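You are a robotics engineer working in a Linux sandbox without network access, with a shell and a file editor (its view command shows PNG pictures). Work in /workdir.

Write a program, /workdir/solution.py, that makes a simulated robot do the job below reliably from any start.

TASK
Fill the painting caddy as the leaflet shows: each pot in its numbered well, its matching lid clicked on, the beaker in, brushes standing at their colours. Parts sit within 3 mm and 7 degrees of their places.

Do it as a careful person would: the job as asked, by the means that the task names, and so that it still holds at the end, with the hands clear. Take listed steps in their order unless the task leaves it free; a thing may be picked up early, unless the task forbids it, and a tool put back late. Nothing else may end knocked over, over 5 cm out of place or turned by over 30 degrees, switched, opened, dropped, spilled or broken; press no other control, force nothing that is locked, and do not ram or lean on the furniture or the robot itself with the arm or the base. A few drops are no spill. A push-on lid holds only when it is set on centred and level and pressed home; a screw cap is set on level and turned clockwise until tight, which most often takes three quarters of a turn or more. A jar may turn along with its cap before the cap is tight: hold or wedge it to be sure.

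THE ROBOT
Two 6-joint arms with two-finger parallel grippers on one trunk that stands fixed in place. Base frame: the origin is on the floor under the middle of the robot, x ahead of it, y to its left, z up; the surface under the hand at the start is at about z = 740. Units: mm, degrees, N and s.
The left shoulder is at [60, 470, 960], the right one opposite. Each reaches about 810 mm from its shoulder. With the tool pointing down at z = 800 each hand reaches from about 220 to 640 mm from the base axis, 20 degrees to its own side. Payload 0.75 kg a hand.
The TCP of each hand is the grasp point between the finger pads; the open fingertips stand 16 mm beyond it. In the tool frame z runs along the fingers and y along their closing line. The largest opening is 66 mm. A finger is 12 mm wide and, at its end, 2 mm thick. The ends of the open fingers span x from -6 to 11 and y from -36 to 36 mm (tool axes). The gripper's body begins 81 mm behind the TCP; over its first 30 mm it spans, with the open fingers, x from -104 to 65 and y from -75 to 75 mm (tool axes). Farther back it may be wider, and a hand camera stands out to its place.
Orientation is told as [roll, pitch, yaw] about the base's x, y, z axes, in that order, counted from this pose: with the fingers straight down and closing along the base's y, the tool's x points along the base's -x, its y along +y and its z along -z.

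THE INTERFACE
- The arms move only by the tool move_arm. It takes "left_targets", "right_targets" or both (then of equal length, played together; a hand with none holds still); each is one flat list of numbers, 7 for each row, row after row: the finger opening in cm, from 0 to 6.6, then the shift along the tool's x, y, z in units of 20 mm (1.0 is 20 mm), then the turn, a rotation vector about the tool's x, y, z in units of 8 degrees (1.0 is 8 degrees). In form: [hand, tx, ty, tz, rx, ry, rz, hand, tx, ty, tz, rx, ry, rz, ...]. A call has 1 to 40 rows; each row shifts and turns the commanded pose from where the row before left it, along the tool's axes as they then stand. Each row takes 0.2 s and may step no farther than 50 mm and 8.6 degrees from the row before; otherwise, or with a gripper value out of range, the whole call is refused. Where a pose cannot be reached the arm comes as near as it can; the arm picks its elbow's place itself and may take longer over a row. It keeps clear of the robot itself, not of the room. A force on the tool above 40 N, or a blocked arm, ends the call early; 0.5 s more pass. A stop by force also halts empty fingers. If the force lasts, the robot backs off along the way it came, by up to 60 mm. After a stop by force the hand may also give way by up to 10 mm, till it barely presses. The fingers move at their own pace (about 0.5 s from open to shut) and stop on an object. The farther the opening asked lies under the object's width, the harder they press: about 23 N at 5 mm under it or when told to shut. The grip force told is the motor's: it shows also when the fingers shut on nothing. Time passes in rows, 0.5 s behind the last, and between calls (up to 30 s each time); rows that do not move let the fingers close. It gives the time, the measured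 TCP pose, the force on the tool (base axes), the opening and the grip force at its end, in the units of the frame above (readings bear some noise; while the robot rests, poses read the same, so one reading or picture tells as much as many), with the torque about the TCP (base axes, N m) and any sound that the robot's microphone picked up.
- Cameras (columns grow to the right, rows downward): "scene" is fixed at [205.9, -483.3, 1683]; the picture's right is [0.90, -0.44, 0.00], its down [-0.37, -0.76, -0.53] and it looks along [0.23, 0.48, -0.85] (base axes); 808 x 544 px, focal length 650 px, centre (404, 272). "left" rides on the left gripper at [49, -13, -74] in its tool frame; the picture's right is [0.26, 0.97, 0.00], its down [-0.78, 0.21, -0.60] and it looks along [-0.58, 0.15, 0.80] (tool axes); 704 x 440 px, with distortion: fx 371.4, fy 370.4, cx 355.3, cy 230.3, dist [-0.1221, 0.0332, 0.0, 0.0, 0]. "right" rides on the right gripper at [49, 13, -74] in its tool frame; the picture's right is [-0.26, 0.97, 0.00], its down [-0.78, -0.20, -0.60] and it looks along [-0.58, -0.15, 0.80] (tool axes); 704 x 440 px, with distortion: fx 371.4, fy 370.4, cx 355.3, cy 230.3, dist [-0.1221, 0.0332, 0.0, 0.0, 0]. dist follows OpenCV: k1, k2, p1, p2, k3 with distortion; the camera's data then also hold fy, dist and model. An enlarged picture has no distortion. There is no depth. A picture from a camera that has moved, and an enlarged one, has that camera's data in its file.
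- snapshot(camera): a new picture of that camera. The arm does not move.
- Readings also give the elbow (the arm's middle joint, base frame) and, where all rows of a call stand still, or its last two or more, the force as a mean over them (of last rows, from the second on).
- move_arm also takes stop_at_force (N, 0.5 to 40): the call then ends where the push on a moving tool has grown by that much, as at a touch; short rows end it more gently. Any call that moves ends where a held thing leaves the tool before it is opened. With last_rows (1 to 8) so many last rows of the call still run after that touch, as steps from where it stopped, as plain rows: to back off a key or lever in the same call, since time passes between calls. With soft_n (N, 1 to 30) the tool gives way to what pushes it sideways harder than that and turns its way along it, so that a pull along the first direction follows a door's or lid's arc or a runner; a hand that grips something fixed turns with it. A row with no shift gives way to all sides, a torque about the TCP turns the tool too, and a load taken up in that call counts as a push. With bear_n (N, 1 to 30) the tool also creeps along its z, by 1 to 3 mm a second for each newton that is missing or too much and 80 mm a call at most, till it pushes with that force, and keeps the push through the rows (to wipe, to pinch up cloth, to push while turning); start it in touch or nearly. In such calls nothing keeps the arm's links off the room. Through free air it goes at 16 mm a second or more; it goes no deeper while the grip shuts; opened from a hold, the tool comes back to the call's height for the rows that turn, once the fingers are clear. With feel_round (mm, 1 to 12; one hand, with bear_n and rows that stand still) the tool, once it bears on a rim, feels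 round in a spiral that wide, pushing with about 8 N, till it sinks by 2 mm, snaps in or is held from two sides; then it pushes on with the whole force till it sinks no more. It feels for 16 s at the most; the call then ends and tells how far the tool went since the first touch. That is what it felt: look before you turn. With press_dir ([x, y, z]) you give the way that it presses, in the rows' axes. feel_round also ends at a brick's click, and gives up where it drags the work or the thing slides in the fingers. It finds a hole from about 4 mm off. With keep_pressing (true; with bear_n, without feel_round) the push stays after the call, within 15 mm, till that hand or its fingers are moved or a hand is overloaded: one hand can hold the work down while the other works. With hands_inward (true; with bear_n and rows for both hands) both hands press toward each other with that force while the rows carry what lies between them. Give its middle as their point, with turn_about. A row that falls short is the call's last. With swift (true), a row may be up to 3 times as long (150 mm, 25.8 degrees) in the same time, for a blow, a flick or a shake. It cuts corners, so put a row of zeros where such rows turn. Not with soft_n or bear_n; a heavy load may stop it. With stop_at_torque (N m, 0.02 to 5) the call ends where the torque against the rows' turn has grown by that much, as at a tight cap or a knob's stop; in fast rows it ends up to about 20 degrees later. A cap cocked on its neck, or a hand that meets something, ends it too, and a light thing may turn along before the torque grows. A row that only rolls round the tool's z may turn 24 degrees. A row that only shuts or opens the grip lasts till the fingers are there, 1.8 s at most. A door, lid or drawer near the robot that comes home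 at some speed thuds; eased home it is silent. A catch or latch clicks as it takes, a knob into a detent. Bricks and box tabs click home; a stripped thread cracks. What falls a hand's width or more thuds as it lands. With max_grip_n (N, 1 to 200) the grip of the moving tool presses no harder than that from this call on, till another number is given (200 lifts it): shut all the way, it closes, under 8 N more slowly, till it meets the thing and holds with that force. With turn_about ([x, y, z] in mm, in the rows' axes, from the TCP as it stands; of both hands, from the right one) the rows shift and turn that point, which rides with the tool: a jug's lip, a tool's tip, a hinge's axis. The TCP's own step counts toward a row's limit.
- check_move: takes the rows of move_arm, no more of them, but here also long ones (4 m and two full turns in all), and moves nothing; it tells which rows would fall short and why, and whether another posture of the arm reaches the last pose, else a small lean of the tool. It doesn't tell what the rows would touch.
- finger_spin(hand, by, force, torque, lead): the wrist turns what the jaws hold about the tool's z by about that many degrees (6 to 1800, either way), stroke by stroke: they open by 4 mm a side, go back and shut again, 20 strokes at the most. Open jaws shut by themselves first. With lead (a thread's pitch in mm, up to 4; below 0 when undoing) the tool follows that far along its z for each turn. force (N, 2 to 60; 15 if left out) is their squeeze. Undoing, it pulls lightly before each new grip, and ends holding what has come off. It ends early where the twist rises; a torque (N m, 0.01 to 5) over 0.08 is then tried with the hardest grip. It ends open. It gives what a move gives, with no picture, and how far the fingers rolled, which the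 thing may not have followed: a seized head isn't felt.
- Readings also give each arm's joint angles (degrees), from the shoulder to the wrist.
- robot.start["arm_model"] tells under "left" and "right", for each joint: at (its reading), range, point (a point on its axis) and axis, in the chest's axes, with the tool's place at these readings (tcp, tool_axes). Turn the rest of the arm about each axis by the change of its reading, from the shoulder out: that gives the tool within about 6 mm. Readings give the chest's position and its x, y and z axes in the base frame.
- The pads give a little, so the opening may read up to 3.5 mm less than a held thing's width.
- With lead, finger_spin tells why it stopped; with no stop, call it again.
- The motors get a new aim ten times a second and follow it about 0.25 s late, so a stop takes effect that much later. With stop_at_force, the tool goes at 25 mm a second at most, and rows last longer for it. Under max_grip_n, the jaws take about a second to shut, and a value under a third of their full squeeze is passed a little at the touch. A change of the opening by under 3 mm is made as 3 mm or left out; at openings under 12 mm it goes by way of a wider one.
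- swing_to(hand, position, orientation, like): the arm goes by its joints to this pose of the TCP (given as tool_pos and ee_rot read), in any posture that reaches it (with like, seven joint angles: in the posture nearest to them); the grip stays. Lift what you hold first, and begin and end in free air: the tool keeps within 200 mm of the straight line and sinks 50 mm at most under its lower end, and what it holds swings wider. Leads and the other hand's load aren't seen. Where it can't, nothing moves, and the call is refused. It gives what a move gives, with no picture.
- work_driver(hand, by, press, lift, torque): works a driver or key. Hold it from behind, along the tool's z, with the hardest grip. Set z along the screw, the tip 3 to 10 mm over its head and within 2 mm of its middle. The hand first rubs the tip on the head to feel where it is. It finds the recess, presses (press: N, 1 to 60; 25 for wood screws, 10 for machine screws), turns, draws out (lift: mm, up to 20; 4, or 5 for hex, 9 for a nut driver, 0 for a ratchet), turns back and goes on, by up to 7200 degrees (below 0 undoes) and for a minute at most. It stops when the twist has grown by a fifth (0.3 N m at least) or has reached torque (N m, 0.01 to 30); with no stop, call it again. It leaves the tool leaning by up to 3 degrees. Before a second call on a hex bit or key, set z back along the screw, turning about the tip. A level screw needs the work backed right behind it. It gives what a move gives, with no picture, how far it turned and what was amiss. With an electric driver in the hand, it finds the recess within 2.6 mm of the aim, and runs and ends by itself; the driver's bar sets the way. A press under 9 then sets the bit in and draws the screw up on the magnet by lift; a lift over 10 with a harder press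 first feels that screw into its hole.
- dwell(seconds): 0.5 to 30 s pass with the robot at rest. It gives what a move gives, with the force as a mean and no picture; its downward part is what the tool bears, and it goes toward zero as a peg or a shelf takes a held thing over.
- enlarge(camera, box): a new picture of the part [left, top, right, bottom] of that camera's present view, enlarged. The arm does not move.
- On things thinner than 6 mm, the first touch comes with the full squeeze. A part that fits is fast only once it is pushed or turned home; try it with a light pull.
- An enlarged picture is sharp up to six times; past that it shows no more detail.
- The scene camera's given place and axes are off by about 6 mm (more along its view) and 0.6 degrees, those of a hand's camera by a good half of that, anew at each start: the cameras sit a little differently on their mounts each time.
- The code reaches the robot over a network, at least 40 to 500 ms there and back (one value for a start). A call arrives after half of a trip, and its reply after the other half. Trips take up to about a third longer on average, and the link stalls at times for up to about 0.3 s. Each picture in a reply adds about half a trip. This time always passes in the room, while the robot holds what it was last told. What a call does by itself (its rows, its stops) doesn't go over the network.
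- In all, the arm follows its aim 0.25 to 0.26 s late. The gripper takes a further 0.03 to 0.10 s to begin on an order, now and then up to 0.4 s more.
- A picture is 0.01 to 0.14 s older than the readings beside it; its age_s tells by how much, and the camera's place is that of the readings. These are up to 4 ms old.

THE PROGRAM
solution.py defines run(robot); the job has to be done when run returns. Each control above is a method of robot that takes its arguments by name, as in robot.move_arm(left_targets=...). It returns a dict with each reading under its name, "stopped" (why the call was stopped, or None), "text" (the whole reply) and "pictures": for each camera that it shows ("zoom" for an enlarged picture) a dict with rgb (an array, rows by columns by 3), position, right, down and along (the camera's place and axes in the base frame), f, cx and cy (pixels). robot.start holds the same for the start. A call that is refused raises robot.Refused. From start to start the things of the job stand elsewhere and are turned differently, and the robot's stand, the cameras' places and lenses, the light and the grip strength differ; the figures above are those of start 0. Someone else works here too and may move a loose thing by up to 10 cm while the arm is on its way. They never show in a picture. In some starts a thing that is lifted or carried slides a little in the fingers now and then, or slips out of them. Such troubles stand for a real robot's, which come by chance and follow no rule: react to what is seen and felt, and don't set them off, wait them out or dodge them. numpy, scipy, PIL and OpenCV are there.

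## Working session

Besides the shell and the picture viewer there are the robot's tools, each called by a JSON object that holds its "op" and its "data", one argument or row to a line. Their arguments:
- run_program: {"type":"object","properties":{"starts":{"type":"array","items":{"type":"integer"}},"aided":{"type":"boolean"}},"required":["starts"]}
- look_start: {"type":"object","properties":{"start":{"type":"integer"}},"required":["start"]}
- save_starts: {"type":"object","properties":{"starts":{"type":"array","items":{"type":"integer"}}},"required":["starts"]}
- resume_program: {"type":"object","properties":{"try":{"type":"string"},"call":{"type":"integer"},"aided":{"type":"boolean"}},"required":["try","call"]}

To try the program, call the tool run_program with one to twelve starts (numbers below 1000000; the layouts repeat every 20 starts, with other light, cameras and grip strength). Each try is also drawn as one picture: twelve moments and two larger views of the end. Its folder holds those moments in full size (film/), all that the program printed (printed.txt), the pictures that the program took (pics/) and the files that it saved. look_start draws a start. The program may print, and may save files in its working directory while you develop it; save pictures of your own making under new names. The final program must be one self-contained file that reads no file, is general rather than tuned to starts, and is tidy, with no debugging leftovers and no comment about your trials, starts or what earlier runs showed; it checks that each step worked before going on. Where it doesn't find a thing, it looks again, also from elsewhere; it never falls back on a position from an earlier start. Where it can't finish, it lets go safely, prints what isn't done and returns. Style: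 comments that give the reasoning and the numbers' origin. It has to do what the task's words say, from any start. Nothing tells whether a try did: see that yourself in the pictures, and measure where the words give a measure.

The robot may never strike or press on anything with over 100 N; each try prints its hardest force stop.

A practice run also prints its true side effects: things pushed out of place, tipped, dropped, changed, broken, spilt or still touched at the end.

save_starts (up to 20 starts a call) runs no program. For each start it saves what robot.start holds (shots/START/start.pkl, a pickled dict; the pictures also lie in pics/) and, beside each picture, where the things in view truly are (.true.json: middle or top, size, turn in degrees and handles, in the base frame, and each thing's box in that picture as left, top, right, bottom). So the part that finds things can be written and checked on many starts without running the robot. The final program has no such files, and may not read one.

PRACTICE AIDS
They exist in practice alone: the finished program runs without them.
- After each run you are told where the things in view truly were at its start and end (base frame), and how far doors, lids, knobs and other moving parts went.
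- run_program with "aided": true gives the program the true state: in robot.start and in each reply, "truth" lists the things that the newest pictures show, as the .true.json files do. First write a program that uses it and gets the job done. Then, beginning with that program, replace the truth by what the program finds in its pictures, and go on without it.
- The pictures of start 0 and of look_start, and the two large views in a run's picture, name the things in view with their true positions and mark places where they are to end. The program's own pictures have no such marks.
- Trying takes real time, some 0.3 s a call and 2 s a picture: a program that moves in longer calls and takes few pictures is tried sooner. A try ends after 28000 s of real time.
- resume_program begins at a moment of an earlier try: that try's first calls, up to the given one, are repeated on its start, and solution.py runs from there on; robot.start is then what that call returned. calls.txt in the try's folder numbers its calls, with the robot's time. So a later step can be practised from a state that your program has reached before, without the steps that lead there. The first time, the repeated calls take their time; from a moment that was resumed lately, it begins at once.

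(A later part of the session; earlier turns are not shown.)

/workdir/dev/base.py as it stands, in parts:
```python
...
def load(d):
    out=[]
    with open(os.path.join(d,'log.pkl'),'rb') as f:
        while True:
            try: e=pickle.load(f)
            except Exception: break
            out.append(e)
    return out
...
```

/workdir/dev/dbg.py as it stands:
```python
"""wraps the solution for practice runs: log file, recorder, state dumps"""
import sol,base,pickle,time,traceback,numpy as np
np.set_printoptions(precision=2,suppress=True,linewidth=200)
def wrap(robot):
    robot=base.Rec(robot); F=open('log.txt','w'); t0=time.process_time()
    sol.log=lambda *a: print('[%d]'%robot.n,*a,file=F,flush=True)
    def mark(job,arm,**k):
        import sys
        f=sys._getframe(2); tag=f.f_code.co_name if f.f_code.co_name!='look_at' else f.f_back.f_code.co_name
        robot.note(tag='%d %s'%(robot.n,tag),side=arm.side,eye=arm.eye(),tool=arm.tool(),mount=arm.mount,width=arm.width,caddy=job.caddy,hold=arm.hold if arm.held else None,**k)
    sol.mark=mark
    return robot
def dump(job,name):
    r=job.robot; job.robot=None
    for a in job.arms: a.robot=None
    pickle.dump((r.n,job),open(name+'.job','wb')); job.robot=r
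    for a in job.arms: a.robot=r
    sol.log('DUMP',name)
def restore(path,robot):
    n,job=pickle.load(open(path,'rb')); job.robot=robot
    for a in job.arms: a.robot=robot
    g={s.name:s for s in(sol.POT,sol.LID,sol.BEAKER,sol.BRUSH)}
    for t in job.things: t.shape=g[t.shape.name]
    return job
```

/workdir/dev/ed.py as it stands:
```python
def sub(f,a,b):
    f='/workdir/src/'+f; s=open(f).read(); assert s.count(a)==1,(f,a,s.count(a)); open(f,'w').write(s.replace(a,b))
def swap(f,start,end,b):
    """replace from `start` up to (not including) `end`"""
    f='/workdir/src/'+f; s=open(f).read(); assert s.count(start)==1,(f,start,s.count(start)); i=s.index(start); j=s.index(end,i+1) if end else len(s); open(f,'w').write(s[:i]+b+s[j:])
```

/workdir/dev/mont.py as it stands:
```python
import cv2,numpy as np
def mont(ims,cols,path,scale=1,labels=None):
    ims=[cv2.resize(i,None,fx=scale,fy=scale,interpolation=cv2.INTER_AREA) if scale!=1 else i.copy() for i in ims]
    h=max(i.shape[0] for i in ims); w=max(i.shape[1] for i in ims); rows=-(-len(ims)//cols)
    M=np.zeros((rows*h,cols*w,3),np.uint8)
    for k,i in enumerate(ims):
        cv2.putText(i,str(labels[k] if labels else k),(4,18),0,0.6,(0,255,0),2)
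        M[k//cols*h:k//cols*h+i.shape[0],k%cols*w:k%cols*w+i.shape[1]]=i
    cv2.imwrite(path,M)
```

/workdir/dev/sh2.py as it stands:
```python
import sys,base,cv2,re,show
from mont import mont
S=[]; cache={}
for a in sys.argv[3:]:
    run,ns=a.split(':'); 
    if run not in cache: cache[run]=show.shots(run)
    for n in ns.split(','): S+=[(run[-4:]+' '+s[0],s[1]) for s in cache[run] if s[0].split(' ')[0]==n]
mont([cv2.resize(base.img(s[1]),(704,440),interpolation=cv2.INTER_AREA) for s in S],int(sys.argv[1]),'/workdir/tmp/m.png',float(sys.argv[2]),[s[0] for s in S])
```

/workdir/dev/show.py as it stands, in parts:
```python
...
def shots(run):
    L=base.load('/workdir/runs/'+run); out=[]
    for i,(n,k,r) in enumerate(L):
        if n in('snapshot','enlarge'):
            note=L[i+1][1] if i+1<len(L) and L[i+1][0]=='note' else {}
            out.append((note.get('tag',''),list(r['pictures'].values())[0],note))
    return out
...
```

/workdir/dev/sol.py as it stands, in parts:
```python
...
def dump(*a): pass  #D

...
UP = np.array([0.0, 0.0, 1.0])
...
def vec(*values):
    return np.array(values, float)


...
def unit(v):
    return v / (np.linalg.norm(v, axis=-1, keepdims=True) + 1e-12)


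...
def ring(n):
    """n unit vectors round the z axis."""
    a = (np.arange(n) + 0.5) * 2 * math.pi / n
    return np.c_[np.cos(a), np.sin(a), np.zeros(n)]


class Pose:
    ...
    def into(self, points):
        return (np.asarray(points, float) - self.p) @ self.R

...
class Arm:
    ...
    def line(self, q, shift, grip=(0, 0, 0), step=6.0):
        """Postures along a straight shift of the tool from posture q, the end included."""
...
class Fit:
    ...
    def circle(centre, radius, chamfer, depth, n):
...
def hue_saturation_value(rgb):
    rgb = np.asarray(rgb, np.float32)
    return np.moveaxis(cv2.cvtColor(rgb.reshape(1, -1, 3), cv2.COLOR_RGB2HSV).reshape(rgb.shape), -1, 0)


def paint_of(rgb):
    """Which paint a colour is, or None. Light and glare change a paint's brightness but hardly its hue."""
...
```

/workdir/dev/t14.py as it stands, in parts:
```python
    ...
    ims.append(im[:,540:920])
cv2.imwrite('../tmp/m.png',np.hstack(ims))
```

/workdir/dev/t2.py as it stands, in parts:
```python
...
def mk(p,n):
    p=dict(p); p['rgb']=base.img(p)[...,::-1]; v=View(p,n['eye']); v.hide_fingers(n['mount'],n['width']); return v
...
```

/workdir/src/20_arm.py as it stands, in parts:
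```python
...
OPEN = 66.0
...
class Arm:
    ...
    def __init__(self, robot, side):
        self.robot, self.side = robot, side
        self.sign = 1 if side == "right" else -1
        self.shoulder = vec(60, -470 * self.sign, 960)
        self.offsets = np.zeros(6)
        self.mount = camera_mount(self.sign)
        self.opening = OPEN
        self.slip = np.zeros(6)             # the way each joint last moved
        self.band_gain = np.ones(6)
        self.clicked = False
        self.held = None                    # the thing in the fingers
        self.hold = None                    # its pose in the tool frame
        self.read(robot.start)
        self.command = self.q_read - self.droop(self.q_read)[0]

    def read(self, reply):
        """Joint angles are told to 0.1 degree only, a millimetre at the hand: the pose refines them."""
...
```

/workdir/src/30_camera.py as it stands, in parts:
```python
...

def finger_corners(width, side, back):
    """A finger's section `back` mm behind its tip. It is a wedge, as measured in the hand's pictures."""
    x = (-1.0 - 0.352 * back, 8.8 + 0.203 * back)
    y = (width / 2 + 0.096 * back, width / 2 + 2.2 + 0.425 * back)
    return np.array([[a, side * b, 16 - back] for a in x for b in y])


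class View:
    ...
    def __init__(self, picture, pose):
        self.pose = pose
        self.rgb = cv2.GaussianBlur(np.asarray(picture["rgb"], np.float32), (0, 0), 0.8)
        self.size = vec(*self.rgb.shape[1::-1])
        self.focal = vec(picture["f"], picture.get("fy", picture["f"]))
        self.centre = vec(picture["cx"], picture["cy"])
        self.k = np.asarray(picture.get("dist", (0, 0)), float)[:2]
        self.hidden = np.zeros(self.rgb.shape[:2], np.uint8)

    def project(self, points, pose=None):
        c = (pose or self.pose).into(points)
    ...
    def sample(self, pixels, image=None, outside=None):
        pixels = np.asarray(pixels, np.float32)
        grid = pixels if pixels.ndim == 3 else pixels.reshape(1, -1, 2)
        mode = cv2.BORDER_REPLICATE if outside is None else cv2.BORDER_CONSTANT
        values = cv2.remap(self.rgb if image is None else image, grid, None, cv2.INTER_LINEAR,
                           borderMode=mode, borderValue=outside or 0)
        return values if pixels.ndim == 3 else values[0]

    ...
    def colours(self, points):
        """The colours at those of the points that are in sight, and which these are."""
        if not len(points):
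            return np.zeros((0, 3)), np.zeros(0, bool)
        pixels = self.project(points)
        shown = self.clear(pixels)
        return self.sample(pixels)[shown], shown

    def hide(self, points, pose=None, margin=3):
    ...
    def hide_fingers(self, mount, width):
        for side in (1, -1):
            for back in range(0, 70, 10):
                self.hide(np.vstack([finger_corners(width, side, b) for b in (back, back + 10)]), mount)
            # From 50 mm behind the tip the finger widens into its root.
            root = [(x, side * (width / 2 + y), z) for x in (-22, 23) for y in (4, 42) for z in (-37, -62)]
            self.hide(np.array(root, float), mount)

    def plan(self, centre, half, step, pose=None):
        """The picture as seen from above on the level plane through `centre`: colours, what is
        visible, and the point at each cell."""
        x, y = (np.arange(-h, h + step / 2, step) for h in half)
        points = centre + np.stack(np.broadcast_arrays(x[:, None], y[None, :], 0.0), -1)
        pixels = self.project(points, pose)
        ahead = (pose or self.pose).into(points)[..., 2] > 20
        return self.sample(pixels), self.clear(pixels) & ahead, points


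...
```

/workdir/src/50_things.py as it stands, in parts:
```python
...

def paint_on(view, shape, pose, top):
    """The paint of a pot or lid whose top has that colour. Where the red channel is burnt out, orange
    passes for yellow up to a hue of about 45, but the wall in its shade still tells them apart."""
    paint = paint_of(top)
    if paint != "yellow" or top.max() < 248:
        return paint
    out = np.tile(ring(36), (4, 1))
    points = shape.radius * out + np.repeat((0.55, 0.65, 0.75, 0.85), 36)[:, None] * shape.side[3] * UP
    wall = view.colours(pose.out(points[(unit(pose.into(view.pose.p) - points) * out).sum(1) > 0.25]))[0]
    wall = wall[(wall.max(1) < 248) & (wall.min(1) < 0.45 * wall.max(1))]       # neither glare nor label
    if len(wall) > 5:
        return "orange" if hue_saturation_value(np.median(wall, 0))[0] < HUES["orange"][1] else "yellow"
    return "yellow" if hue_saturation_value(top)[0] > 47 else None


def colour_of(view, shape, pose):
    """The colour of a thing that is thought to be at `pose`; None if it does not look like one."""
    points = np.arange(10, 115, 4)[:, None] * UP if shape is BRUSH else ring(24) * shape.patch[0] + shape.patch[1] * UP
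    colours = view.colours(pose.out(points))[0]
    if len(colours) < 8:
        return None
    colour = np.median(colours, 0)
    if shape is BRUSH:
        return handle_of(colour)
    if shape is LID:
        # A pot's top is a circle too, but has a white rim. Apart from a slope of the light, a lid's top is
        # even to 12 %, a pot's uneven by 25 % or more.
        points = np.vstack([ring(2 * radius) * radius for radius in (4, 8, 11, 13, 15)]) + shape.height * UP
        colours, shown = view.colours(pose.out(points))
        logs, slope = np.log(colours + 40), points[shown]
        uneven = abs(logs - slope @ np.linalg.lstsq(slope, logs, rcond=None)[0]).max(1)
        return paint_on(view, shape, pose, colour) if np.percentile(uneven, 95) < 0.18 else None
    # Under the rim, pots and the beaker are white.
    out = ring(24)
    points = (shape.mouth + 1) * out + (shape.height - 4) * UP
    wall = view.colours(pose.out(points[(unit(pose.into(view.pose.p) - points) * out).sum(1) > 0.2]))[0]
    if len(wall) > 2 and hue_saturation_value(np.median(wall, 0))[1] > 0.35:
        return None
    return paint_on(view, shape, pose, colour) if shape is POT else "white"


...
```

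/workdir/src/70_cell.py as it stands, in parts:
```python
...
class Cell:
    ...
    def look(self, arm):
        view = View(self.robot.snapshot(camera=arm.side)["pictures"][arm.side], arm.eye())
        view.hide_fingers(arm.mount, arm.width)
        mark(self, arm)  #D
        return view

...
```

View /workdir/tmp/m.png

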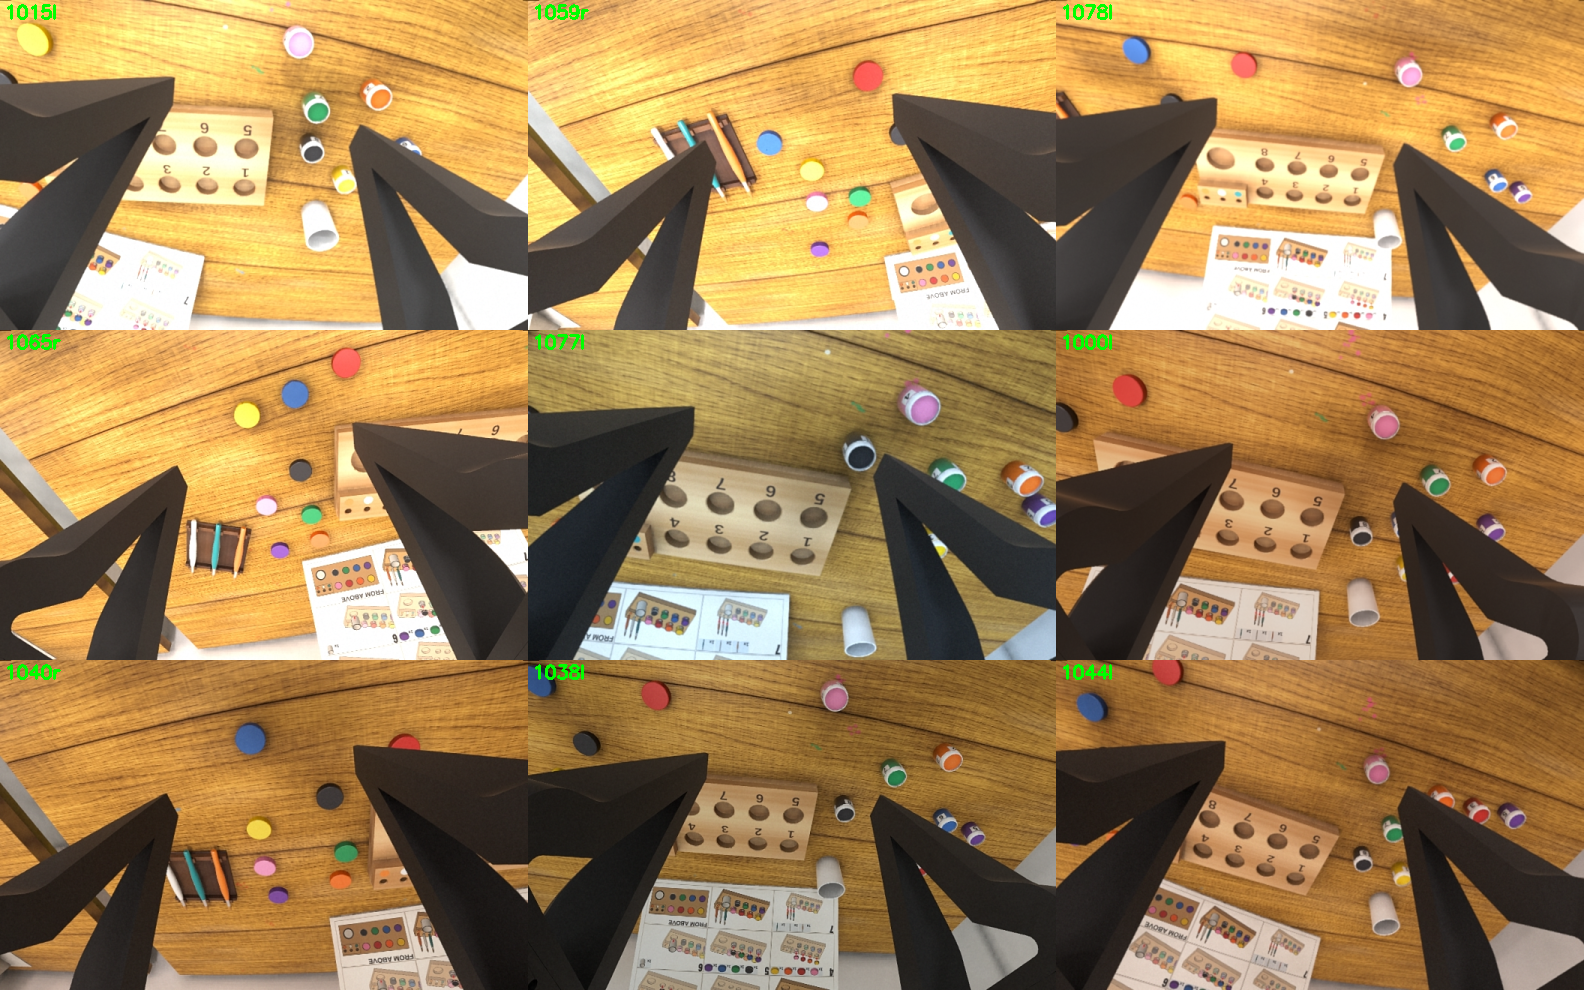

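```bash
cd /workdir/dev; cat > c11.py <<'EOF'
from t2 import *
out,ref=pickle.load(open('../tmp/col8.pkl','rb'))
F={}
for run in sorted({r[0] for r in ref}):
    S=show.shots(run)
    for t,p,n in S[:26]:
        if 'eye' not in n or n['width']<60: continue
        v=mk(p,n); mask=cv2.erode(v.hidden,np.ones((41,41)))>0; px=v.rgb[mask]; g=px[:,1]
        r=lambda f:(f[0]/f[1],f[2]/f[1])
        hi=px[(g>np.percentile(g,70))&(g<np.percentile(g,95))]; lo=px[g<np.percentile(g,30)]
        F.setdefault((run,n['side']),[]).append([r(np.median(px,0)),r(px.mean(0)),r(hi.mean(0)),r(lo.mean(0)),r(np.median(px/px[:,1:2].clip(1),0)),(np.median(g),0)])
pickle.dump(F,open('../tmp/fing.pkl','wb'))
res=[];one=[];raw=[]
for (run,side),f in F.items():
    N=[o['neck'] for o in out if o['run']==run and o['side']==side and o['shape']!='lid' and len(o['neck'])]
    if not N: continue
    N=np.vstack(N); N=N[N.max(1)<245]
    if len(N)<60: continue
    nk=np.median(N/N[:,1:2],0)[[0,2]]; f=np.array(f)[:,:5]
    res.append(np.median(f,0)/nk); one+=list(f/nk); raw.append(nk)
print(len(res),'neck',np.mean(raw,0),np.std(raw,0)*100)
print('median over views\n',np.mean(res,0).T,'\n',np.std(res,0).T*100); print('single\n',np.std(one,0).T*100)
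EOF
python3 c11.py
```

```text
41 neck [1.06 0.96] [3.91 3.51]
median over views
 [[1.05 1.06 1.07 1.07 1.04]
 [0.95 0.94 0.92 0.94 0.96]] 
 [[1.7  1.29 1.85 4.4  2.13]
 [2.01 1.71 2.78 4.39 2.09]]
single
 [[2.58 3.3  5.38 6.85 3.47]
 [3.04 4.56 7.67 7.35 3.72]]
```

```bash
cd /workdir/dev; cat > c12.py <<'EOF'
from sol import *
import pickle,collections
np.set_printoptions(precision=2,suppress=True,linewidth=220)
out,ref=pickle.load(open('../tmp/col8.pkl','rb')); F=pickle.load(open('../tmp/fing.pkl','rb'))
G={}
for k,f in F.items():
    r,b=np.median(np.array(f)[:,0],0); w=vec(r/1.11,1,b/.915); G[k]=w.max()/w
im=np.full((1000,1500,3),128,np.uint8)
C=dict(yellow=(0,255,255),orange=(0,120,255),red=(0,0,255),pink=(200,150,255),purple=(200,0,120),blue=(255,80,0),green=(0,170,0),black=(0,0,0),rinse=(255,255,255))
bad=collections.Counter()
for o in out:
    if o['col']=='rinse': continue
    top=np.minimum(o['top']*G[o['run'],o['side']],255); h,s,v=hue_saturation_value(top); col=o['col']
    got=paint_of(top)
    if got!=col: bad[(col,got,o['run'],o['side'],o['shape'])]+=1
    for p in((int(((h+30)%360)*4+20),int(480-s*450)),(int(((h+30)%360)*4+20),int(990-v*1.8))):
        (cv2.circle(im,p,2,C[col],-1) if v<248 else cv2.rectangle(im,(p[0]-3,p[1]-3),(p[0]+3,p[1]+3),C[col],1))
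for g in (12,32,80,110,175,195,242,288,348): x=int(((g+30)%360)*4+20); cv2.line(im,(x,0),(x,1000),(90,90,90)); cv2.putText(im,str(g),(x,12),0,.4,(255,255,255))
for s in(0,.18,.25,.3,.5): cv2.line(im,(0,int(480-s*450)),(1500,int(480-s*450)),(90,90,90))
for v in(0,100,150,200): cv2.line(im,(0,int(990-v*1.8)),(1500,int(990-v*1.8)),(90,90,90))
cv2.imwrite('../tmp/m.png',im)
for k,n in sorted(bad.items(),key=str): print(k,n)
EOF
python3 c12.py
```

```text
('black', None, '017_start2011', 'left', 'pot') 1
('black', None, '017_start2017', 'left', 'pot') 1
('blue', None, '016_start2001', 'left', 'pot') 1
('blue', None, '016_start2003', 'left', 'pot') 1
('blue', None, '016_start2005', 'left', 'pot') 1
('blue', None, '017_start2010', 'left', 'pot') 2
('blue', None, '017_start2011', 'left', 'pot') 1
('blue', None, '018_start2019', 'left', 'pot') 2
('green', None, '017_start2007', 'left', 'pot') 1
('green', None, '017_start2011', 'left', 'pot') 1
('green', None, '018_start2019', 'left', 'pot') 1
('orange', 'yellow', '008_start33', 'right', 'lid') 1
('orange', 'yellow', '014_start2003', 'left', 'pot') 2
('orange', 'yellow', '016_start2003', 'left', 'pot') 3
('orange', 'yellow', '016_start2005', 'left', 'lid') 1
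('orange', 'yellow', '017_start2017', 'left', 'pot') 2
('orange', 'yellow', '018_start2019', 'left', 'lid') 3
('orange', 'yellow', '018_start2019', 'right', 'lid') 8
('orange', None, '017_start2013', 'right', 'lid') 1
('pink', None, '016_start2005', 'left', 'pot') 2
('pink', None, '017_start2009', 'left', 'pot') 2
('pink', None, '017_start2010', 'left', 'pot') 1
('pink', None, '017_start2011', 'left', 'pot') 1
('pink', None, '017_start2014', 'left', 'pot') 2
('pink', None, '018_start2019', 'left', 'pot') 1
('red', None, '016_start2003', 'left', 'pot') 1
('red', None, '018_start2019', 'left', 'pot') 2
('yellow', None, '018_start2018', 'left', 'lid') 1
```

View /workdir/tmp/m.png

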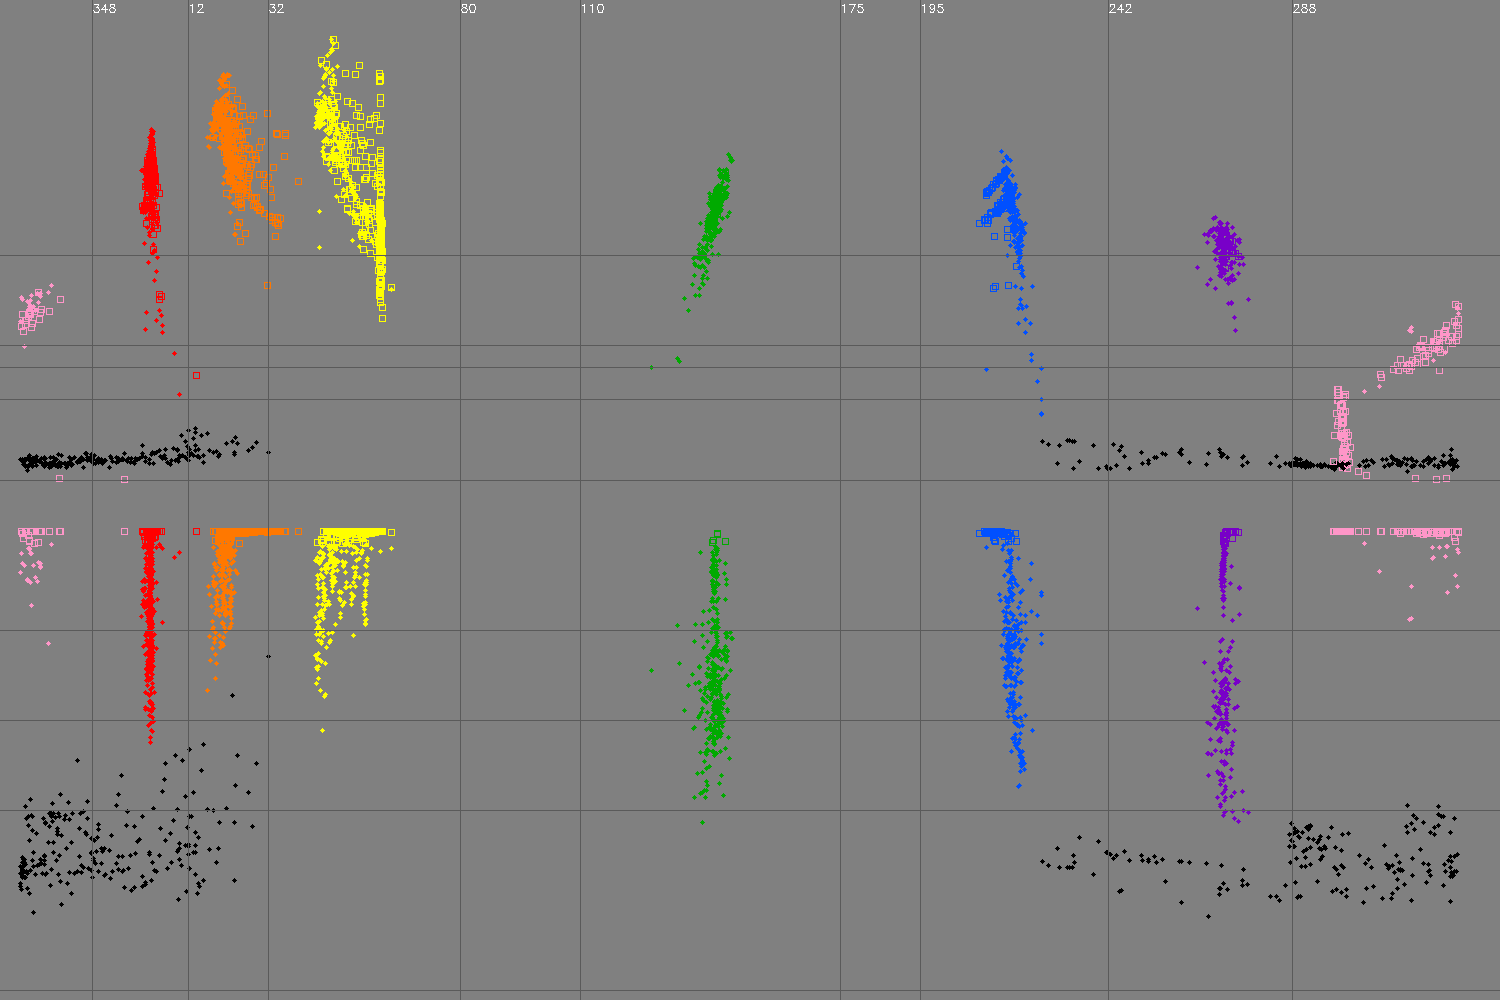

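```bash
cd /workdir/dev; cat ed.py; cat sm.sh pl.sh; grep -n "orange lid" ../runs/018_start2018/log.txt | head -30; grep -n "seen" ../runs/018_start2018/log.txt | head -60 | cut -c1-130
```

```text
def sub(f,a,b):
    f='/workdir/src/'+f; s=open(f).read(); assert s.count(a)==1,(f,a,s.count(a)); open(f,'w').write(s.replace(a,b))
def swap(f,start,end,b):
    """replace from `start` up to (not including) `end`"""
    f='/workdir/src/'+f; s=open(f).read(); assert s.count(start)==1,(f,start,s.count(start)); i=s.index(start); j=s.index(end,i+1) if end else len(s); open(f,'w').write(s[:i]+b+s[j:])
#!/bin/bash
for d in /workdir/runs/$1_*; do echo "--- $(basename $d) $(grep -c DUMP $d/log.txt) dumps"; grep -E "TROUBLE|STOP [^N]|DONE|missing \['|Trouble:|Error|NOT" $d/log.txt | cut -c1-${3:-150} | head -${2:-10}; done
#!/bin/bash
awk -F'[][]' -v a=$2 -v b=$3 '$2>=a && $2<=b' /workdir/runs/$1/log.txt | cut -c1-${4:-150}
36:[43]   seen orange lid [ 694.92 -117.93  739.96] 72 73 405 
162:[280]   seen orange lid [ 695.53 -117.2   739.92] 72 73 405 [ 0.61  0.73 -0.05]
192:[390]   seen orange lid [ 694.27 -118.18  739.91] 71 73 403 [-1.26 -0.98 -0.01]
258:[618]   seen orange lid [ 694.7  -118.02  739.69] 71 73 402 [ 0.43  0.16 -0.21]
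320:[910] ===== orange lid
321:[910] TROUBLE the orange lid is out of reach or hemmed in
322:[913] ===== orange lid
323:[913] TROUBLE the orange lid is out of reach or hemmed in
324:[916] ===== orange lid
325:[916] TROUBLE the orange lid is out of reach or hemmed in
326:[919] ===== orange lid
327:[919] TROUBLE the orange lid is out of reach or hemmed in
328:[922] ===== orange lid
329:[922] TROUBLE the orange lid is out of reach or hemmed in
350:[955]   seen orange lid [ 694.06 -118.31  739.81] 71 74 397 [-0.64 -0.29  0.11]
679:[1954] ===== orange lid
680:[1954] relay orange lid right [400.   0. 740.]
687:[1973] fetch orange lid [-54.16  46.33  80.99   0.    28.69  -0.  ] [-29.99  50.45  62.71   0.    42.85   0.  ]
690:[1983] INJECT orange lid 0.5731843449239811 [475.62  42.92 806.19]
692:[1988] ===== orange lid
693:[2038] TROUBLE the orange lid is not to be seen
694:[2041] ===== orange lid
695:[2091] TROUBLE the orange lid is not to be seen
696:[2094] ===== orange lid
697:[2144] TROUBLE the orange lid is not to be seen
698:[2147] ===== orange lid
699:[2197] TROUBLE the orange lid is not to be seen
733:[2207] NOT DONE ['purple pot', 'black pot', 'orange lid', 'purple lid', 'black lid']
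17:[32]   seen red pot [624.92 483.76 740.13] 102 108 470 
18:[32]   seen orange pot [393.17 419.01 740.02] 88 96 337 
19:[32]   seen blue pot [507.06 478.54 740.13] 93 104 392 
20:[32]   seen pink pot [525.93 552.24 740.04] 94 106 417 
21:[32]   seen yellow pot [606.98 426.15 740.22] 91 108 455 
22:[32]   seen white beaker [665.98 301.95 739.8 ] 61 74 498 
23:[34]   seen yellow pot [606.82 426.5  739.81] 88 96 338 [-0.15  0.36 -0.41]
24:[34]   seen pink pot [526.05 551.76 739.95] 85 97 341 [ 0.12 -0.48 -0.08]
25:[34]   seen red pot [624.86 483.95 739.95] 87 100 348 [-0.06  0.19 -0.19]
26:[34]   seen blue pot [507.08 479.02 739.74] 73 84 322 [ 0.02  0.48 -0.39]
27:[36]   seen white beaker [662.34 302.85 740.02] 115 115 329 [-3.64  0.9   0.22]
28:[38]   seen green pot [434.11 347.05 740.02] 97 103 352 
29:[38]   seen pink pot [342.02 228.15 739.57] 73 86 320 [-184.03 -323.61   -0.38]
30:[41]   seen red lid [380.45  -3.75 739.67] 68 71 371 
31:[41]   seen yellow lid [ 534.1  -182.09  740.05] 70 74 414 
32:[41]   seen black lid [ 463.76 -118.9   739.78] 66 71 376 
33:[41]   seen pink lid [ 600.12 -225.91  740.18] 68 75 461 
34:[41]   seen blue lid [ 381.61 -160.55  740.14] 54 65 351 
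35:[43]   seen purple lid [ 696.9  -175.78  740.12] 73 73 400 
36:[43]   seen orange lid [ 694.92 -117.93  739.96] 72 73 405 
37:[43]   seen green lid [ 601.21 -128.58  740.02] 68 71 359 
38:[43]   seen yellow lid [ 534.67 -179.86  740.38] 54 61 334 [0.57 2.23 0.33]
39:[43]   seen pink lid [ 600.75 -223.87  740.35] 56 71 355 [0.64 2.03 0.17]
40:[45]   seen teal brush [ 475.51 -366.01  753.8 ] 111 112 340 
41:[45]   seen orange brush [ 460.06 -323.22  756.1 ] 92 94 338 
42:[45]   seen white brush [ 488.64 -407.79  757.23] 109 112 342 
43:[53]   seen purple lid [ 701.18 -172.23  740.51] 73 73 378 [4.28 3.54 0.39]
44:[53]   seen pink lid [ 604.59 -221.14  740.45] 54 67 335 [3.84 2.73 0.1 ]
45:[57]   seen red lid [380.05  -2.27 739.47] 66 70 347 [-0.4   1.48 -0.2 ]
46:[60]   seen green pot [433.75 346.01 739.67] 76 82 319 [-0.36 -1.04 -0.35]
47:[60]   seen pink pot [525.85 551.98 740.05] 96 107 397 [183.83 323.83   0.48]
48:[60]   seen orange pot [392.63 419.64 739.81] 57 65 321 [-0.53  0.63 -0.21]
49:[62]   seen pink pot [526.32 552.38 739.9 ] 90 100 347 [ 0.47  0.4  -0.15]
50:[64]   seen red pot [621.74 481.96 739.64] 80 102 332 [-3.12 -1.99 -0.31]
51:[68]   seen pink lid [352.19 215.3  739.83] 40 49 400 [-252.4   436.45   -0.62]
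52:[70]   seen red pot [341.85 228.6  739.97] 88 97 335 [-279.89 -253.36    0.34]
83:[122]   seen green pot [433.87 346.02 740.36] 96 102 299 [0.12 0.01 0.68]
84:[122]   seen orange pot [456.35 385.12 740.29] 95 102 307 
100:[146]   seen green pot [424.51 337.9  740.08] 98 103 335 [-9.37 -8.12 -0.28]
101:[156]   seen red pot [626.   484.27 740.11] 102 108 470 
129:[206]   seen white beaker [662.2  302.28 739.31] 98 98 304 [-0.14 -0.57 -0.71]
130:[218]   seen blue pot [507.23 479.46 739.61] 73 85 320 [ 0.16  0.44 -0.13]
131:[222]   seen green pot [434.12 346.79 740.09] 96 103 354 [9.61 8.89 0.01]
132:[222]   seen pink pot [342.08 227.97 739.6 ] 68 87 322 
158:[271]   seen blue pot [507.18 478.72 739.7 ] 73 85 319 [-0.06 -0.73  0.09]
159:[278]   seen black lid [ 463.38 -119.28  739.84] 67 71 372 [-0.38 -0.38  0.06]
160:[278]   seen pink lid [ 599.73 -226.33  740.19] 70 75 458 
161:[278]   seen blue lid [ 381.36 -160.86  740.06] 55 65 347 [-0.25 -0.31 -0.08]
162:[280]   seen orange lid [ 695.53 -117.2   739.92] 72 73 405 [ 0.61  0.73 -0.05]
163:[280]   seen pink lid [ 601.42 -222.85  740.25] 56 71 355 [1.68 3.48 0.06]
164:[282]   seen teal brush [ 476.43 -365.89  754.38] 111 112 338 [0.92 0.13 0.58]
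165:[282]   seen white brush [ 489.47 -407.84  757.  ] 110 112 341 [ 0.83 -0.05 -0.23]
166:[282]   seen orange brush [ 461.23 -323.    756.01] 93 95 337 [ 1.17  0.23 -0.09]
167:[294]   seen black lid [ 463.64 -117.87  740.48] 50 63 337 [0.26 1.4  0.64]
168:[297]   seen green pot [433.53 346.34 739.57] 80 83 319 [-0.59 -0.46 -0.52]
169:[307] TROUBLE the purple pot is not to be seen
177:[337]   seen orange brush [ 460.4  -323.4   755.97] 91 92 335 [-0.84 -0.4  -0.04]
178:[337]   seen white brush [ 488.91 -408.25  756.63] 108 112 340 [-0.56 -0.41 -0.37]
179:[337]   seen teal brush [ 476.04 -366.18  755.1 ] 104 112 336 [-0.39 -0.29  0.71]
180:[345]   seen pink lid [ 604.62 -221.17  740.48] 54 66 336 [3.21 1.68 0.23]
```

```bash
cd /workdir/dev; cat > c13.py <<'EOF'
from sol import *
import pickle,collections
np.set_printoptions(precision=2,suppress=True,linewidth=220)
out,ref=pickle.load(open('../tmp/col8.pkl','rb')); F=pickle.load(open('../tmp/fing.pkl','rb'))
G={}
for k,f in F.items():
    r,b=np.median(np.array(f)[:,0],0); w=vec(r/1.11,1,b/.915); G[k]=w.max()/w
for boost in(1,1.25,1.5):
  R=collections.defaultdict(list)
  for o in out:
    if o['col'] not in('orange','yellow'): continue
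    g=G[o['run'],o['side']]*boost; top=np.minimum(o['top']*g,255); w=np.minimum(o['wall']*g,255)
    if top.max()<248: R[o['col'],'top unburnt'].append(hue_saturation_value(top)[0]); continue
    R[o['col'],'top'].append(hue_saturation_value(top)[0])
    if len(w): w=w[w.min(1)<0.45*w.max(1)]
    if len(w)>5:
        R[o['col'],'wall all'].append(hue_saturation_value(np.median(w,0))[0])
        R[o['col'],'wall dark half'].append(hue_saturation_value(np.median(w[w[:,1]<=np.median(w[:,1])],0))[0])
    else: R[o['col'],'top, no wall'].append(hue_saturation_value(top)[0])
  print(boost)
  for k in sorted(R,key=lambda k:k[::-1]): print('  ',k,len(R[k]),np.percentile(R[k],(0,1,50,99,100)))
EOF
python3 c13.py
```

```text
1
   ('orange', 'top') 269 [18.33 19.01 23.76 36.16 39.71]
   ('yellow', 'top') 312 [44.47 45.61 59.74 60.57 62.9 ]
   ('orange', 'top unburnt') 199 [16.95 17.42 20.92 23.76 24.45]
   ('yellow', 'top unburnt') 225 [43.79 44.   48.08 57.58 62.93]
   ('orange', 'top, no wall') 4 [23.83 23.85 25.91 30.29 30.38]
   ('yellow', 'top, no wall') 38 [46.57 46.57 54.33 60.   60.  ]
   ('orange', 'wall all') 265 [18.61 19.49 21.54 27.03 28.69]
   ('yellow', 'wall all') 274 [38.77 39.11 44.05 46.24 47.42]
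   ('orange', 'wall dark half') 265 [18.58 19.16 21.66 25.82 27.07]
   ('yellow', 'wall dark half') 274 [36.49 37.09 43.01 45.39 46.28]
1.25
   ('orange', 'top') 451 [18.13 19.03 29.78 53.17 58.79]
   ('yellow', 'top') 510 [44.2  45.09 60.   60.   60.  ]
   ('orange', 'top unburnt') 17 [16.95 17.04 18.93 20.92 20.92]
   ('yellow', 'top unburnt') 27 [43.99 44.   45.16 51.87 53.39]
   ('orange', 'top, no wall') 10 [25.48 25.49 29.17 41.06 41.38]
   ('yellow', 'top, no wall') 65 [46.57 51.32 60.   60.   60.  ]
   ('orange', 'wall all') 441 [18.29 19.33 21.71 32.06 36.77]
   ('yellow', 'wall all') 445 [37.8  39.07 44.53 58.25 60.  ]
   ('orange', 'wall dark half') 441 [17.22 18.92 21.72 30.94 35.75]
   ('yellow', 'wall dark half') 445 [37.12 37.79 43.39 54.38 59.1 ]
1.5
   ('orange', 'top') 468 [16.95 21.1  38.57 60.   60.  ]
   ('yellow', 'top') 534 [44.07 48.13 60.   60.   60.  ]
   ('yellow', 'top unburnt') 3 [45.56 45.57 46.13 46.46 46.46]
   ('orange', 'top, no wall') 11 [23.9  24.65 37.93 54.13 54.56]
   ('yellow', 'top, no wall') 68 [56.18 56.49 60.   60.   60.  ]
   ('orange', 'wall all') 457 [18.29 19.28 22.82 40.3  47.72]
   ('yellow', 'wall all') 466 [38.84 39.55 45.91 60.   60.  ]
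   ('orange', 'wall dark half') 457 [17.22 18.94 22.28 38.76 46.65]
   ('yellow', 'wall dark half') 466 [37.48 38.1  44.19 60.   60.  ]
```

```bash
cd /workdir/dev; python3 - <<'EOF'
from ed import *
sub('30_camera.py','''def finger_corners(width, side, back):''','''FINGER_COLOUR = vec(1.11, 1, 0.915)     # the black fingers' red, green and blue, as most cameras show them


def finger_corners(width, side, back):''')
sub('30_camera.py','''        self.hidden = np.zeros(self.rgb.shape[:2], np.uint8)
''','''        self.hidden = np.zeros(self.rgb.shape[:2], np.uint8)
        self.gain = np.ones(3)
''')
sub('30_camera.py','''        return self.sample(pixels)[shown], shown
''','''        return np.minimum(self.sample(pixels)[shown] * self.gain, 255), shown
''')
sub('30_camera.py','''    def plan(self, centre''','''    def balance(self, casts):
        """Take the camera's cast out of the colours that are read. The fingers show it, as they never burn
        out; `casts` gathers it from picture to picture. No channel is lowered, so a burnt one stays so."""
        fingers = self.rgb[cv2.erode(self.hidden, np.ones((41, 41))) > 0]
        casts.append(unit(np.median(fingers[::5], 0) / FINGER_COLOUR))
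        cast = np.median(casts, 0)
        self.gain = cast.max() / cast

    def plan(self, centre''')
sub('20_arm.py','''        self.opening = OPEN
        self.slip''','''        self.casts = []                     # its camera's colour cast in each picture
        self.opening = OPEN
        self.slip''')
sub('70_cell.py','''        view.hide_fingers(arm.mount, arm.width)
        mark''','''        view.hide_fingers(arm.mount, arm.width)
        view.balance(arm.casts)
        mark''')
swap('50_things.py','def paint_on(','def colour_of(','''def paint_on(view, shape, pose, top):
    """The paint of a pot or lid whose top has that colour. Where the red channel is burnt out, orange
    passes for yellow, but in the shade of its wall orange keeps a hue under 31 and yellow one over 37."""
    paint = paint_of(top)
    if paint != "yellow" or top.max() < 248:
        return paint
    out = np.tile(ring(36), (4, 1))
    points = shape.radius * out + np.repeat((0.55, 0.65, 0.75, 0.85), 36)[:, None] * shape.side[3] * UP
    wall = view.colours(pose.out(points[(unit(pose.into(view.pose.p) - points) * out).sum(1) > 0.25]))[0]
    wall = wall[wall.min(1) < 0.45 * wall.max(1)]       # neither glare nor label
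    if len(wall) < 6:
        return None
    shade = wall[wall[:, 1] <= np.median(wall[:, 1])]
    return "orange" if hue_saturation_value(np.median(shade, 0))[0] < 34 else "yellow"


''')
EOF
python3 build.py; cat p1.py; grep -nE "INJECT|TROUBLE|check|STOP [^N]|=====" ../runs/018_start2019/log.txt | cut -c1-170 | head -70
```

```text
from a6 import *
import pickle,sys,time
class R: start=pickle.load(open('/workdir/shots/0/start.pkl','rb'))
def lean(arm,q): return round(angle_between(arm.tool(q).axis,-UP))
for i in map(int,sys.argv[1:]) if sys.argv[1:] else range(20):
    T=TT(i); c=T['painting caddy']; J=Job(R); J.caddy=J.caddy_home=Pose((*c['centre'][:2],740),rz(c['yaw'])); t0=time.time()
    for t in J.things:
        n={'pot':t.colour+' paint pot','lid':t.colour+' pot lid','beaker':'rinse beaker','brush':t.colour+' class brush'}[t.shape.name]
        if n in T:
            b=T[n]; t.pose=lying(np.array(b['centre'])-80*rz(b['yaw']+90)[:,0],b['yaw']+90) if t.shape is BRUSH else Pose((*b['centre'][:2],740))
    J.rack=[(Pose(b.pose.p,rz(bearing(b.pose.axis))),vec(10,-24,0),vec(135,24,3)) for b in J.brushes if b.pose]
    out=[]; o=J.overreach(J.caddy)
    def relay(t,keep=()):
        g,spot=J.plan_relay(t,keep); t.pose=Pose(spot); out.append('[%s>%s%d]'%(str(t),g.arm.side[0],lean(g.arm,g.here)))
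    J.relay=relay
    if o>=7:
        path=J.plan_tow(J.caddy); J.clear_way(path); out.append('tow %d %s %d->%d'%(len(path)*4,path[-1].minus(J.caddy)[[0,1,5]],o,J.overreach(path[-1]))); J.caddy=path[-1]
    for t in J.things:
        if t.pose:
          try:
            if t.shape is BRUSH:
                room=J.room([t],rack=False); g=J.plan_brush(t,t.pose,room)
                if not g:
                    g=J.plan_brush_relay(t,room); s='r%d/'%lean(g.arm,g.here)
                    tool=J.right.tool(g.there); t.pose=tool*(J.right.tool(g.here).inverse()*t.pose); g=J.plan_brush(t,t.pose,room)
                else: s=''
                out.append(s+'%d(%d,%d)'%(lean(g.arm,g.there),g.there[3],g.there[4]))
            else:
                g=J.plan(J.left,t,J.caddy.out(t.place),SPARE[t.shape]); s=''
                if not g:
                    g,spot=J.plan_relay(t); s='%s%d/'%(g.arm.side[0],lean(g.arm,g.here)); t.pose=Pose(spot); g=J.plan(J.left,t,J.caddy.out(t.place),SPARE[t.shape])
                out.append(s+str(lean(g.arm,g.there))+''.join('(%d,%d)'%(q[3],q[4]) for q in (g.here,g.there) if abs(q[3])>45))
          except Exception as e: out.append('FAIL(%s %r)'%(t,e))
        else: out.append('-')
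        t.placed=True
    print(i,*out,'%.0fs'%(time.time()-t0))
45:[47] ===== yellow pot
80:[140]   check yellow pot 75 75 [ 0.23 -0.27  0.4   0.06 -0.05 -0.  ] yellow
82:[140] ===== orange pot
87:[149] INJECT orange pot 0.343409891913584 [420.44 435.81 834.38]
88:[151] TROUBLE dropped
89:[154] ===== orange pot
91:[156]   check orange pot 13 75 [ 0.08 -0.02 -0.11 -0.57 -0.14 -0.  ] None
93:[158]   check orange pot 14 77 [-0.47 -0.27  1.33 -0.89 -0.74  0.  ] None
95:[160]   check orange pot 16 75 [-0.82 -0.23 -0.54  0.83 -0.63 -0.  ] None
109:[189]   check orange pot 73 76 [ 0.12  0.09  0.38 -0.05  0.14  0.  ] orange
111:[189] ===== red pot
124:[216]   check red pot 72 76 [-0.06 -0.63  0.25  0.1  -0.17 -0.  ] red
126:[216] ===== pink pot
131:[226] INJECT pink pot 0.8884427191870351 [620.06  61.75 823.23]
132:[228] TROUBLE dropped
133:[231] ===== pink pot
135:[233]   check pink pot 22 76 [ 0.17 -0.4  -0.33 -0.05  0.55 -0.  ] pink
137:[235]   check pink pot 57 77 [-0.67 -1.18  0.53  3.28  1.14 -0.  ] pink
139:[235] ===== purple pot
151:[258]   check purple pot 71 73 [ 0.54 -0.22  0.39 -0.03 -0.11  0.  ] purple
153:[258] ===== blue pot
160:[280] INJECT blue pot ready [573.05 171.1  773.18]
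162:[283] HEARD None STOP stopped in row 5 (left hand): the held thing left the tool; the commanded pose is now the measured one []
163:[283] TROUBLE stopped in row 5 (left hand): the held thing left the tool; the commanded pose is now the measured one
164:[286] ===== blue pot
166:[288]   check blue pot 22 76 [-0.36  0.5  -0.65  0.96 -0.95  0.  ] None
168:[290]   check blue pot 27 77 [-0.5   0.23  1.74  0.12 -1.65 -0.  ] None
170:[292]   check blue pot 11 75 [-0.25  0.84 -0.46 -0.06 -0.47 -0.  ] None
186:[342] TROUBLE the blue pot is not to be seen
187:[345] ===== blue pot
189:[347]   check blue pot 18 76 [-0.49  0.75 -0.47  0.48  0.37 -0.  ] None
191:[349]   check blue pot 29 77 [-0.47  0.22  1.81 -0.51 -1.8  -0.  ] None
193:[351]   check blue pot 14 74 [-1.53 -0.43 -0.31  0.06 -1.21  0.  ] None
199:[401] TROUBLE the blue pot is not to be seen
200:[404] ===== blue pot
202:[406]   check blue pot 22 75 [-0.39  0.45 -0.8   0.82 -0.45  0.  ] None
204:[408]   check blue pot 28 77 [-0.42  0.22  1.78  0.07 -1.84  0.  ] None
206:[410]   check blue pot 15 74 [-1.03 -0.02 -0.47  0.37 -0.96  0.  ] None
212:[460] TROUBLE the blue pot is not to be seen
213:[463] ===== blue pot
215:[465]   check blue pot 23 75 [-0.4   0.56 -0.64  1.01 -0.57  0.  ] None
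217:[467]   check blue pot 27 76 [-0.65  0.35  2.06 -1.72 -0.44 -0.  ] None
219:[469]   check blue pot 15 75 [-1.17 -0.04 -0.69  0.48 -1.03 -0.  ] None
221:[519] TROUBLE the blue pot is not to be seen
223:[522] ===== green pot
251:[576] TROUBLE the green pot does not go in
254:[585] ===== green pot
284:[643] TROUBLE the green pot does not go in
287:[652] ===== green pot
316:[699] TROUBLE the green pot does not go in
319:[708] ===== green pot
348:[755] TROUBLE the green pot does not go in
351:[764] ===== green pot
378:[816] TROUBLE the green pot does not go in
382:[825] ===== black pot
394:[848]   check black pot 73 76 [-0.02 -0.29  0.42 -0.06 -0.08  0.  ] black
396:[848] ===== yellow lid
416:[884]   check yellow lid 70 73 [ 0.35 -0.72  0.44 -0.03  0.2  -0.  ] yellow
418:[884] ===== orange lid
429:[910] INJECT orange lid 0.40208775830709287 [398.27  15.35 817.31]
430:[912] TROUBLE dropped
431:[915] ===== orange lid
436:[965] TROUBLE the orange lid is not to be seen
437:[968] ===== orange lid
441:[1018] TROUBLE the orange lid is not to be seen
442:[1021] ===== orange lid
444:[1071] TROUBLE the orange lid is not to be seen
445:[1074] ===== orange lid
447:[1124] TROUBLE the orange lid is not to be seen
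449:[1127] ===== red lid
```

```bash
cd /workdir/dev; python3 sh2.py 3 0.75 018_start2019:288,290,292,296,298,922,924,926,928; sed -n '170,186p;431,436p' ../runs/018_start2019/log.txt | cut -c1-140; cat e10.py
```

```text
[292]   check blue pot 11 75 [-0.25  0.84 -0.46 -0.06 -0.47 -0.  ] None
[294]   seen black lid [399.23   1.32 739.64] 46 54 369 [-0.16 -0.04 -0.36]
[296]   seen black pot [450.56 249.62 740.27] 79 93 295 [0.21 0.44 0.18]
[306]   seen green pot [504.78 377.78 739.98] 52 55 321 [-0.1  -0.03  0.01]
[308]   seen white beaker [666.28 328.73 740.54] 115 115 330 [-0.18 -0.09  0.09]
[313]   seen blue lid [ 462.28 -240.14  740.08] 71 72 392 [-0.26  0.15  0.1 ]
[321]   seen teal brush [ 391.68 -345.23  754.43] 109 112 350 [-0.61 -0.41 -1.83]
[321]   seen blue lid [ 462.07 -239.77  739.88] 64 67 353 [-0.2   0.36 -0.21]
[321]   seen orange brush [ 390.4  -299.48  756.22] 106 112 339 [-1.08  0.44 -0.2 ]
[323]   seen white brush [ 391.57 -387.92  755.54] 108 112 342 [-0.38  0.8  -0.9 ]
[325]   seen purple lid [ 717.86 -217.91  739.95] 72 73 372 [ 0.33  0.81 -0.05]
[325]   seen green lid [ 596.15 -125.    739.36] 71 73 355 [ 0.65  0.82 -0.37]
[325]   seen orange lid [ 651.93 -134.75  739.49] 68 73 367 [ 0.34  0.81 -0.22]
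[325]   seen pink lid [ 590.27 -195.75  739.61] 61 70 329 [ 0.68  1.04 -0.25]
[329]   seen black lid [400.71   0.33 740.19] 64 69 350 [ 1.48 -0.99  0.56]
[336]   seen white beaker [666.36 328.88 740.23] 111 111 296 [ 0.09  0.16 -0.31]
[342] TROUBLE the blue pot is not to be seen
[915] ===== orange lid
[917]   seen green pot [480.42 139.64 740.19] 102 104 333 [ 0.99 -0.21  0.19]
[936]   seen red lid [399.   -91.98 739.68] 68 68 353 [-0.02  0.09 -0.01]
[944]   seen blue lid [ 461.73 -239.39  739.63] 65 67 352 [ 0.14  0.19 -0.17]
[944]   seen orange brush [ 390.56 -298.93  756.74] 105 112 336 [ 3.28  0.15 -0.65]
[965] TROUBLE the orange lid is not to be seen
"""practice harness: lets go of chosen things in mid carry, to exercise the recovery"""
import dbg,sol,traceback,time,os,numpy as np,sys
def run(robot):
    robot=dbg.wrap(robot); sol.dump=dbg.dump
    start=int(os.getcwd().split('start')[-1]); rng=np.random.default_rng(start)
    plan={'orange pot':rng.uniform(.3,.6),'pink pot':rng.uniform(.8,1),'blue pot':'ready','orange lid':rng.uniform(.3,.6),'pink lid':'ready','black lid':rng.uniform(.8,1),'white beaker':rng.uniform(.2,.6),'white brush':rng.uniform(.1,.4)}
    follow,settle=sol.Arm.follow,sol.Arm.settle
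    def drop(arm):
        sol.log('INJECT',arm.held,plan.pop(str(arm.held)),(arm.tool()*arm.hold).p)
        arm.set_fingers(min(66,arm.width+6)); arm.set_fingers(0)
    def my_follow(arm,path,*a,**k):
        f=plan.get(str(arm.held)); callers=[sys._getframe(i).f_code.co_name for i in(1,2)]
        if isinstance(f,float) and callers[0]=='travel' and callers[1].startswith('line_up'):
            follow(arm,path[:max(1,int(f*len(path)))],*a,**k); drop(arm); raise sol.Trouble('dropped')
        return follow(arm,path,*a,**k)
    def my_settle(arm,*a,**k):
        r=settle(arm,*a,**k)
        if plan.get(str(arm.held))=='ready': drop(arm)
        return r
    sol.Arm.follow,sol.Arm.settle=my_follow,my_settle
    try: sol.run(robot); sol.log('cpu',time.process_time())
    except Exception: sol.log('FAILED',traceback.format_exc())
```

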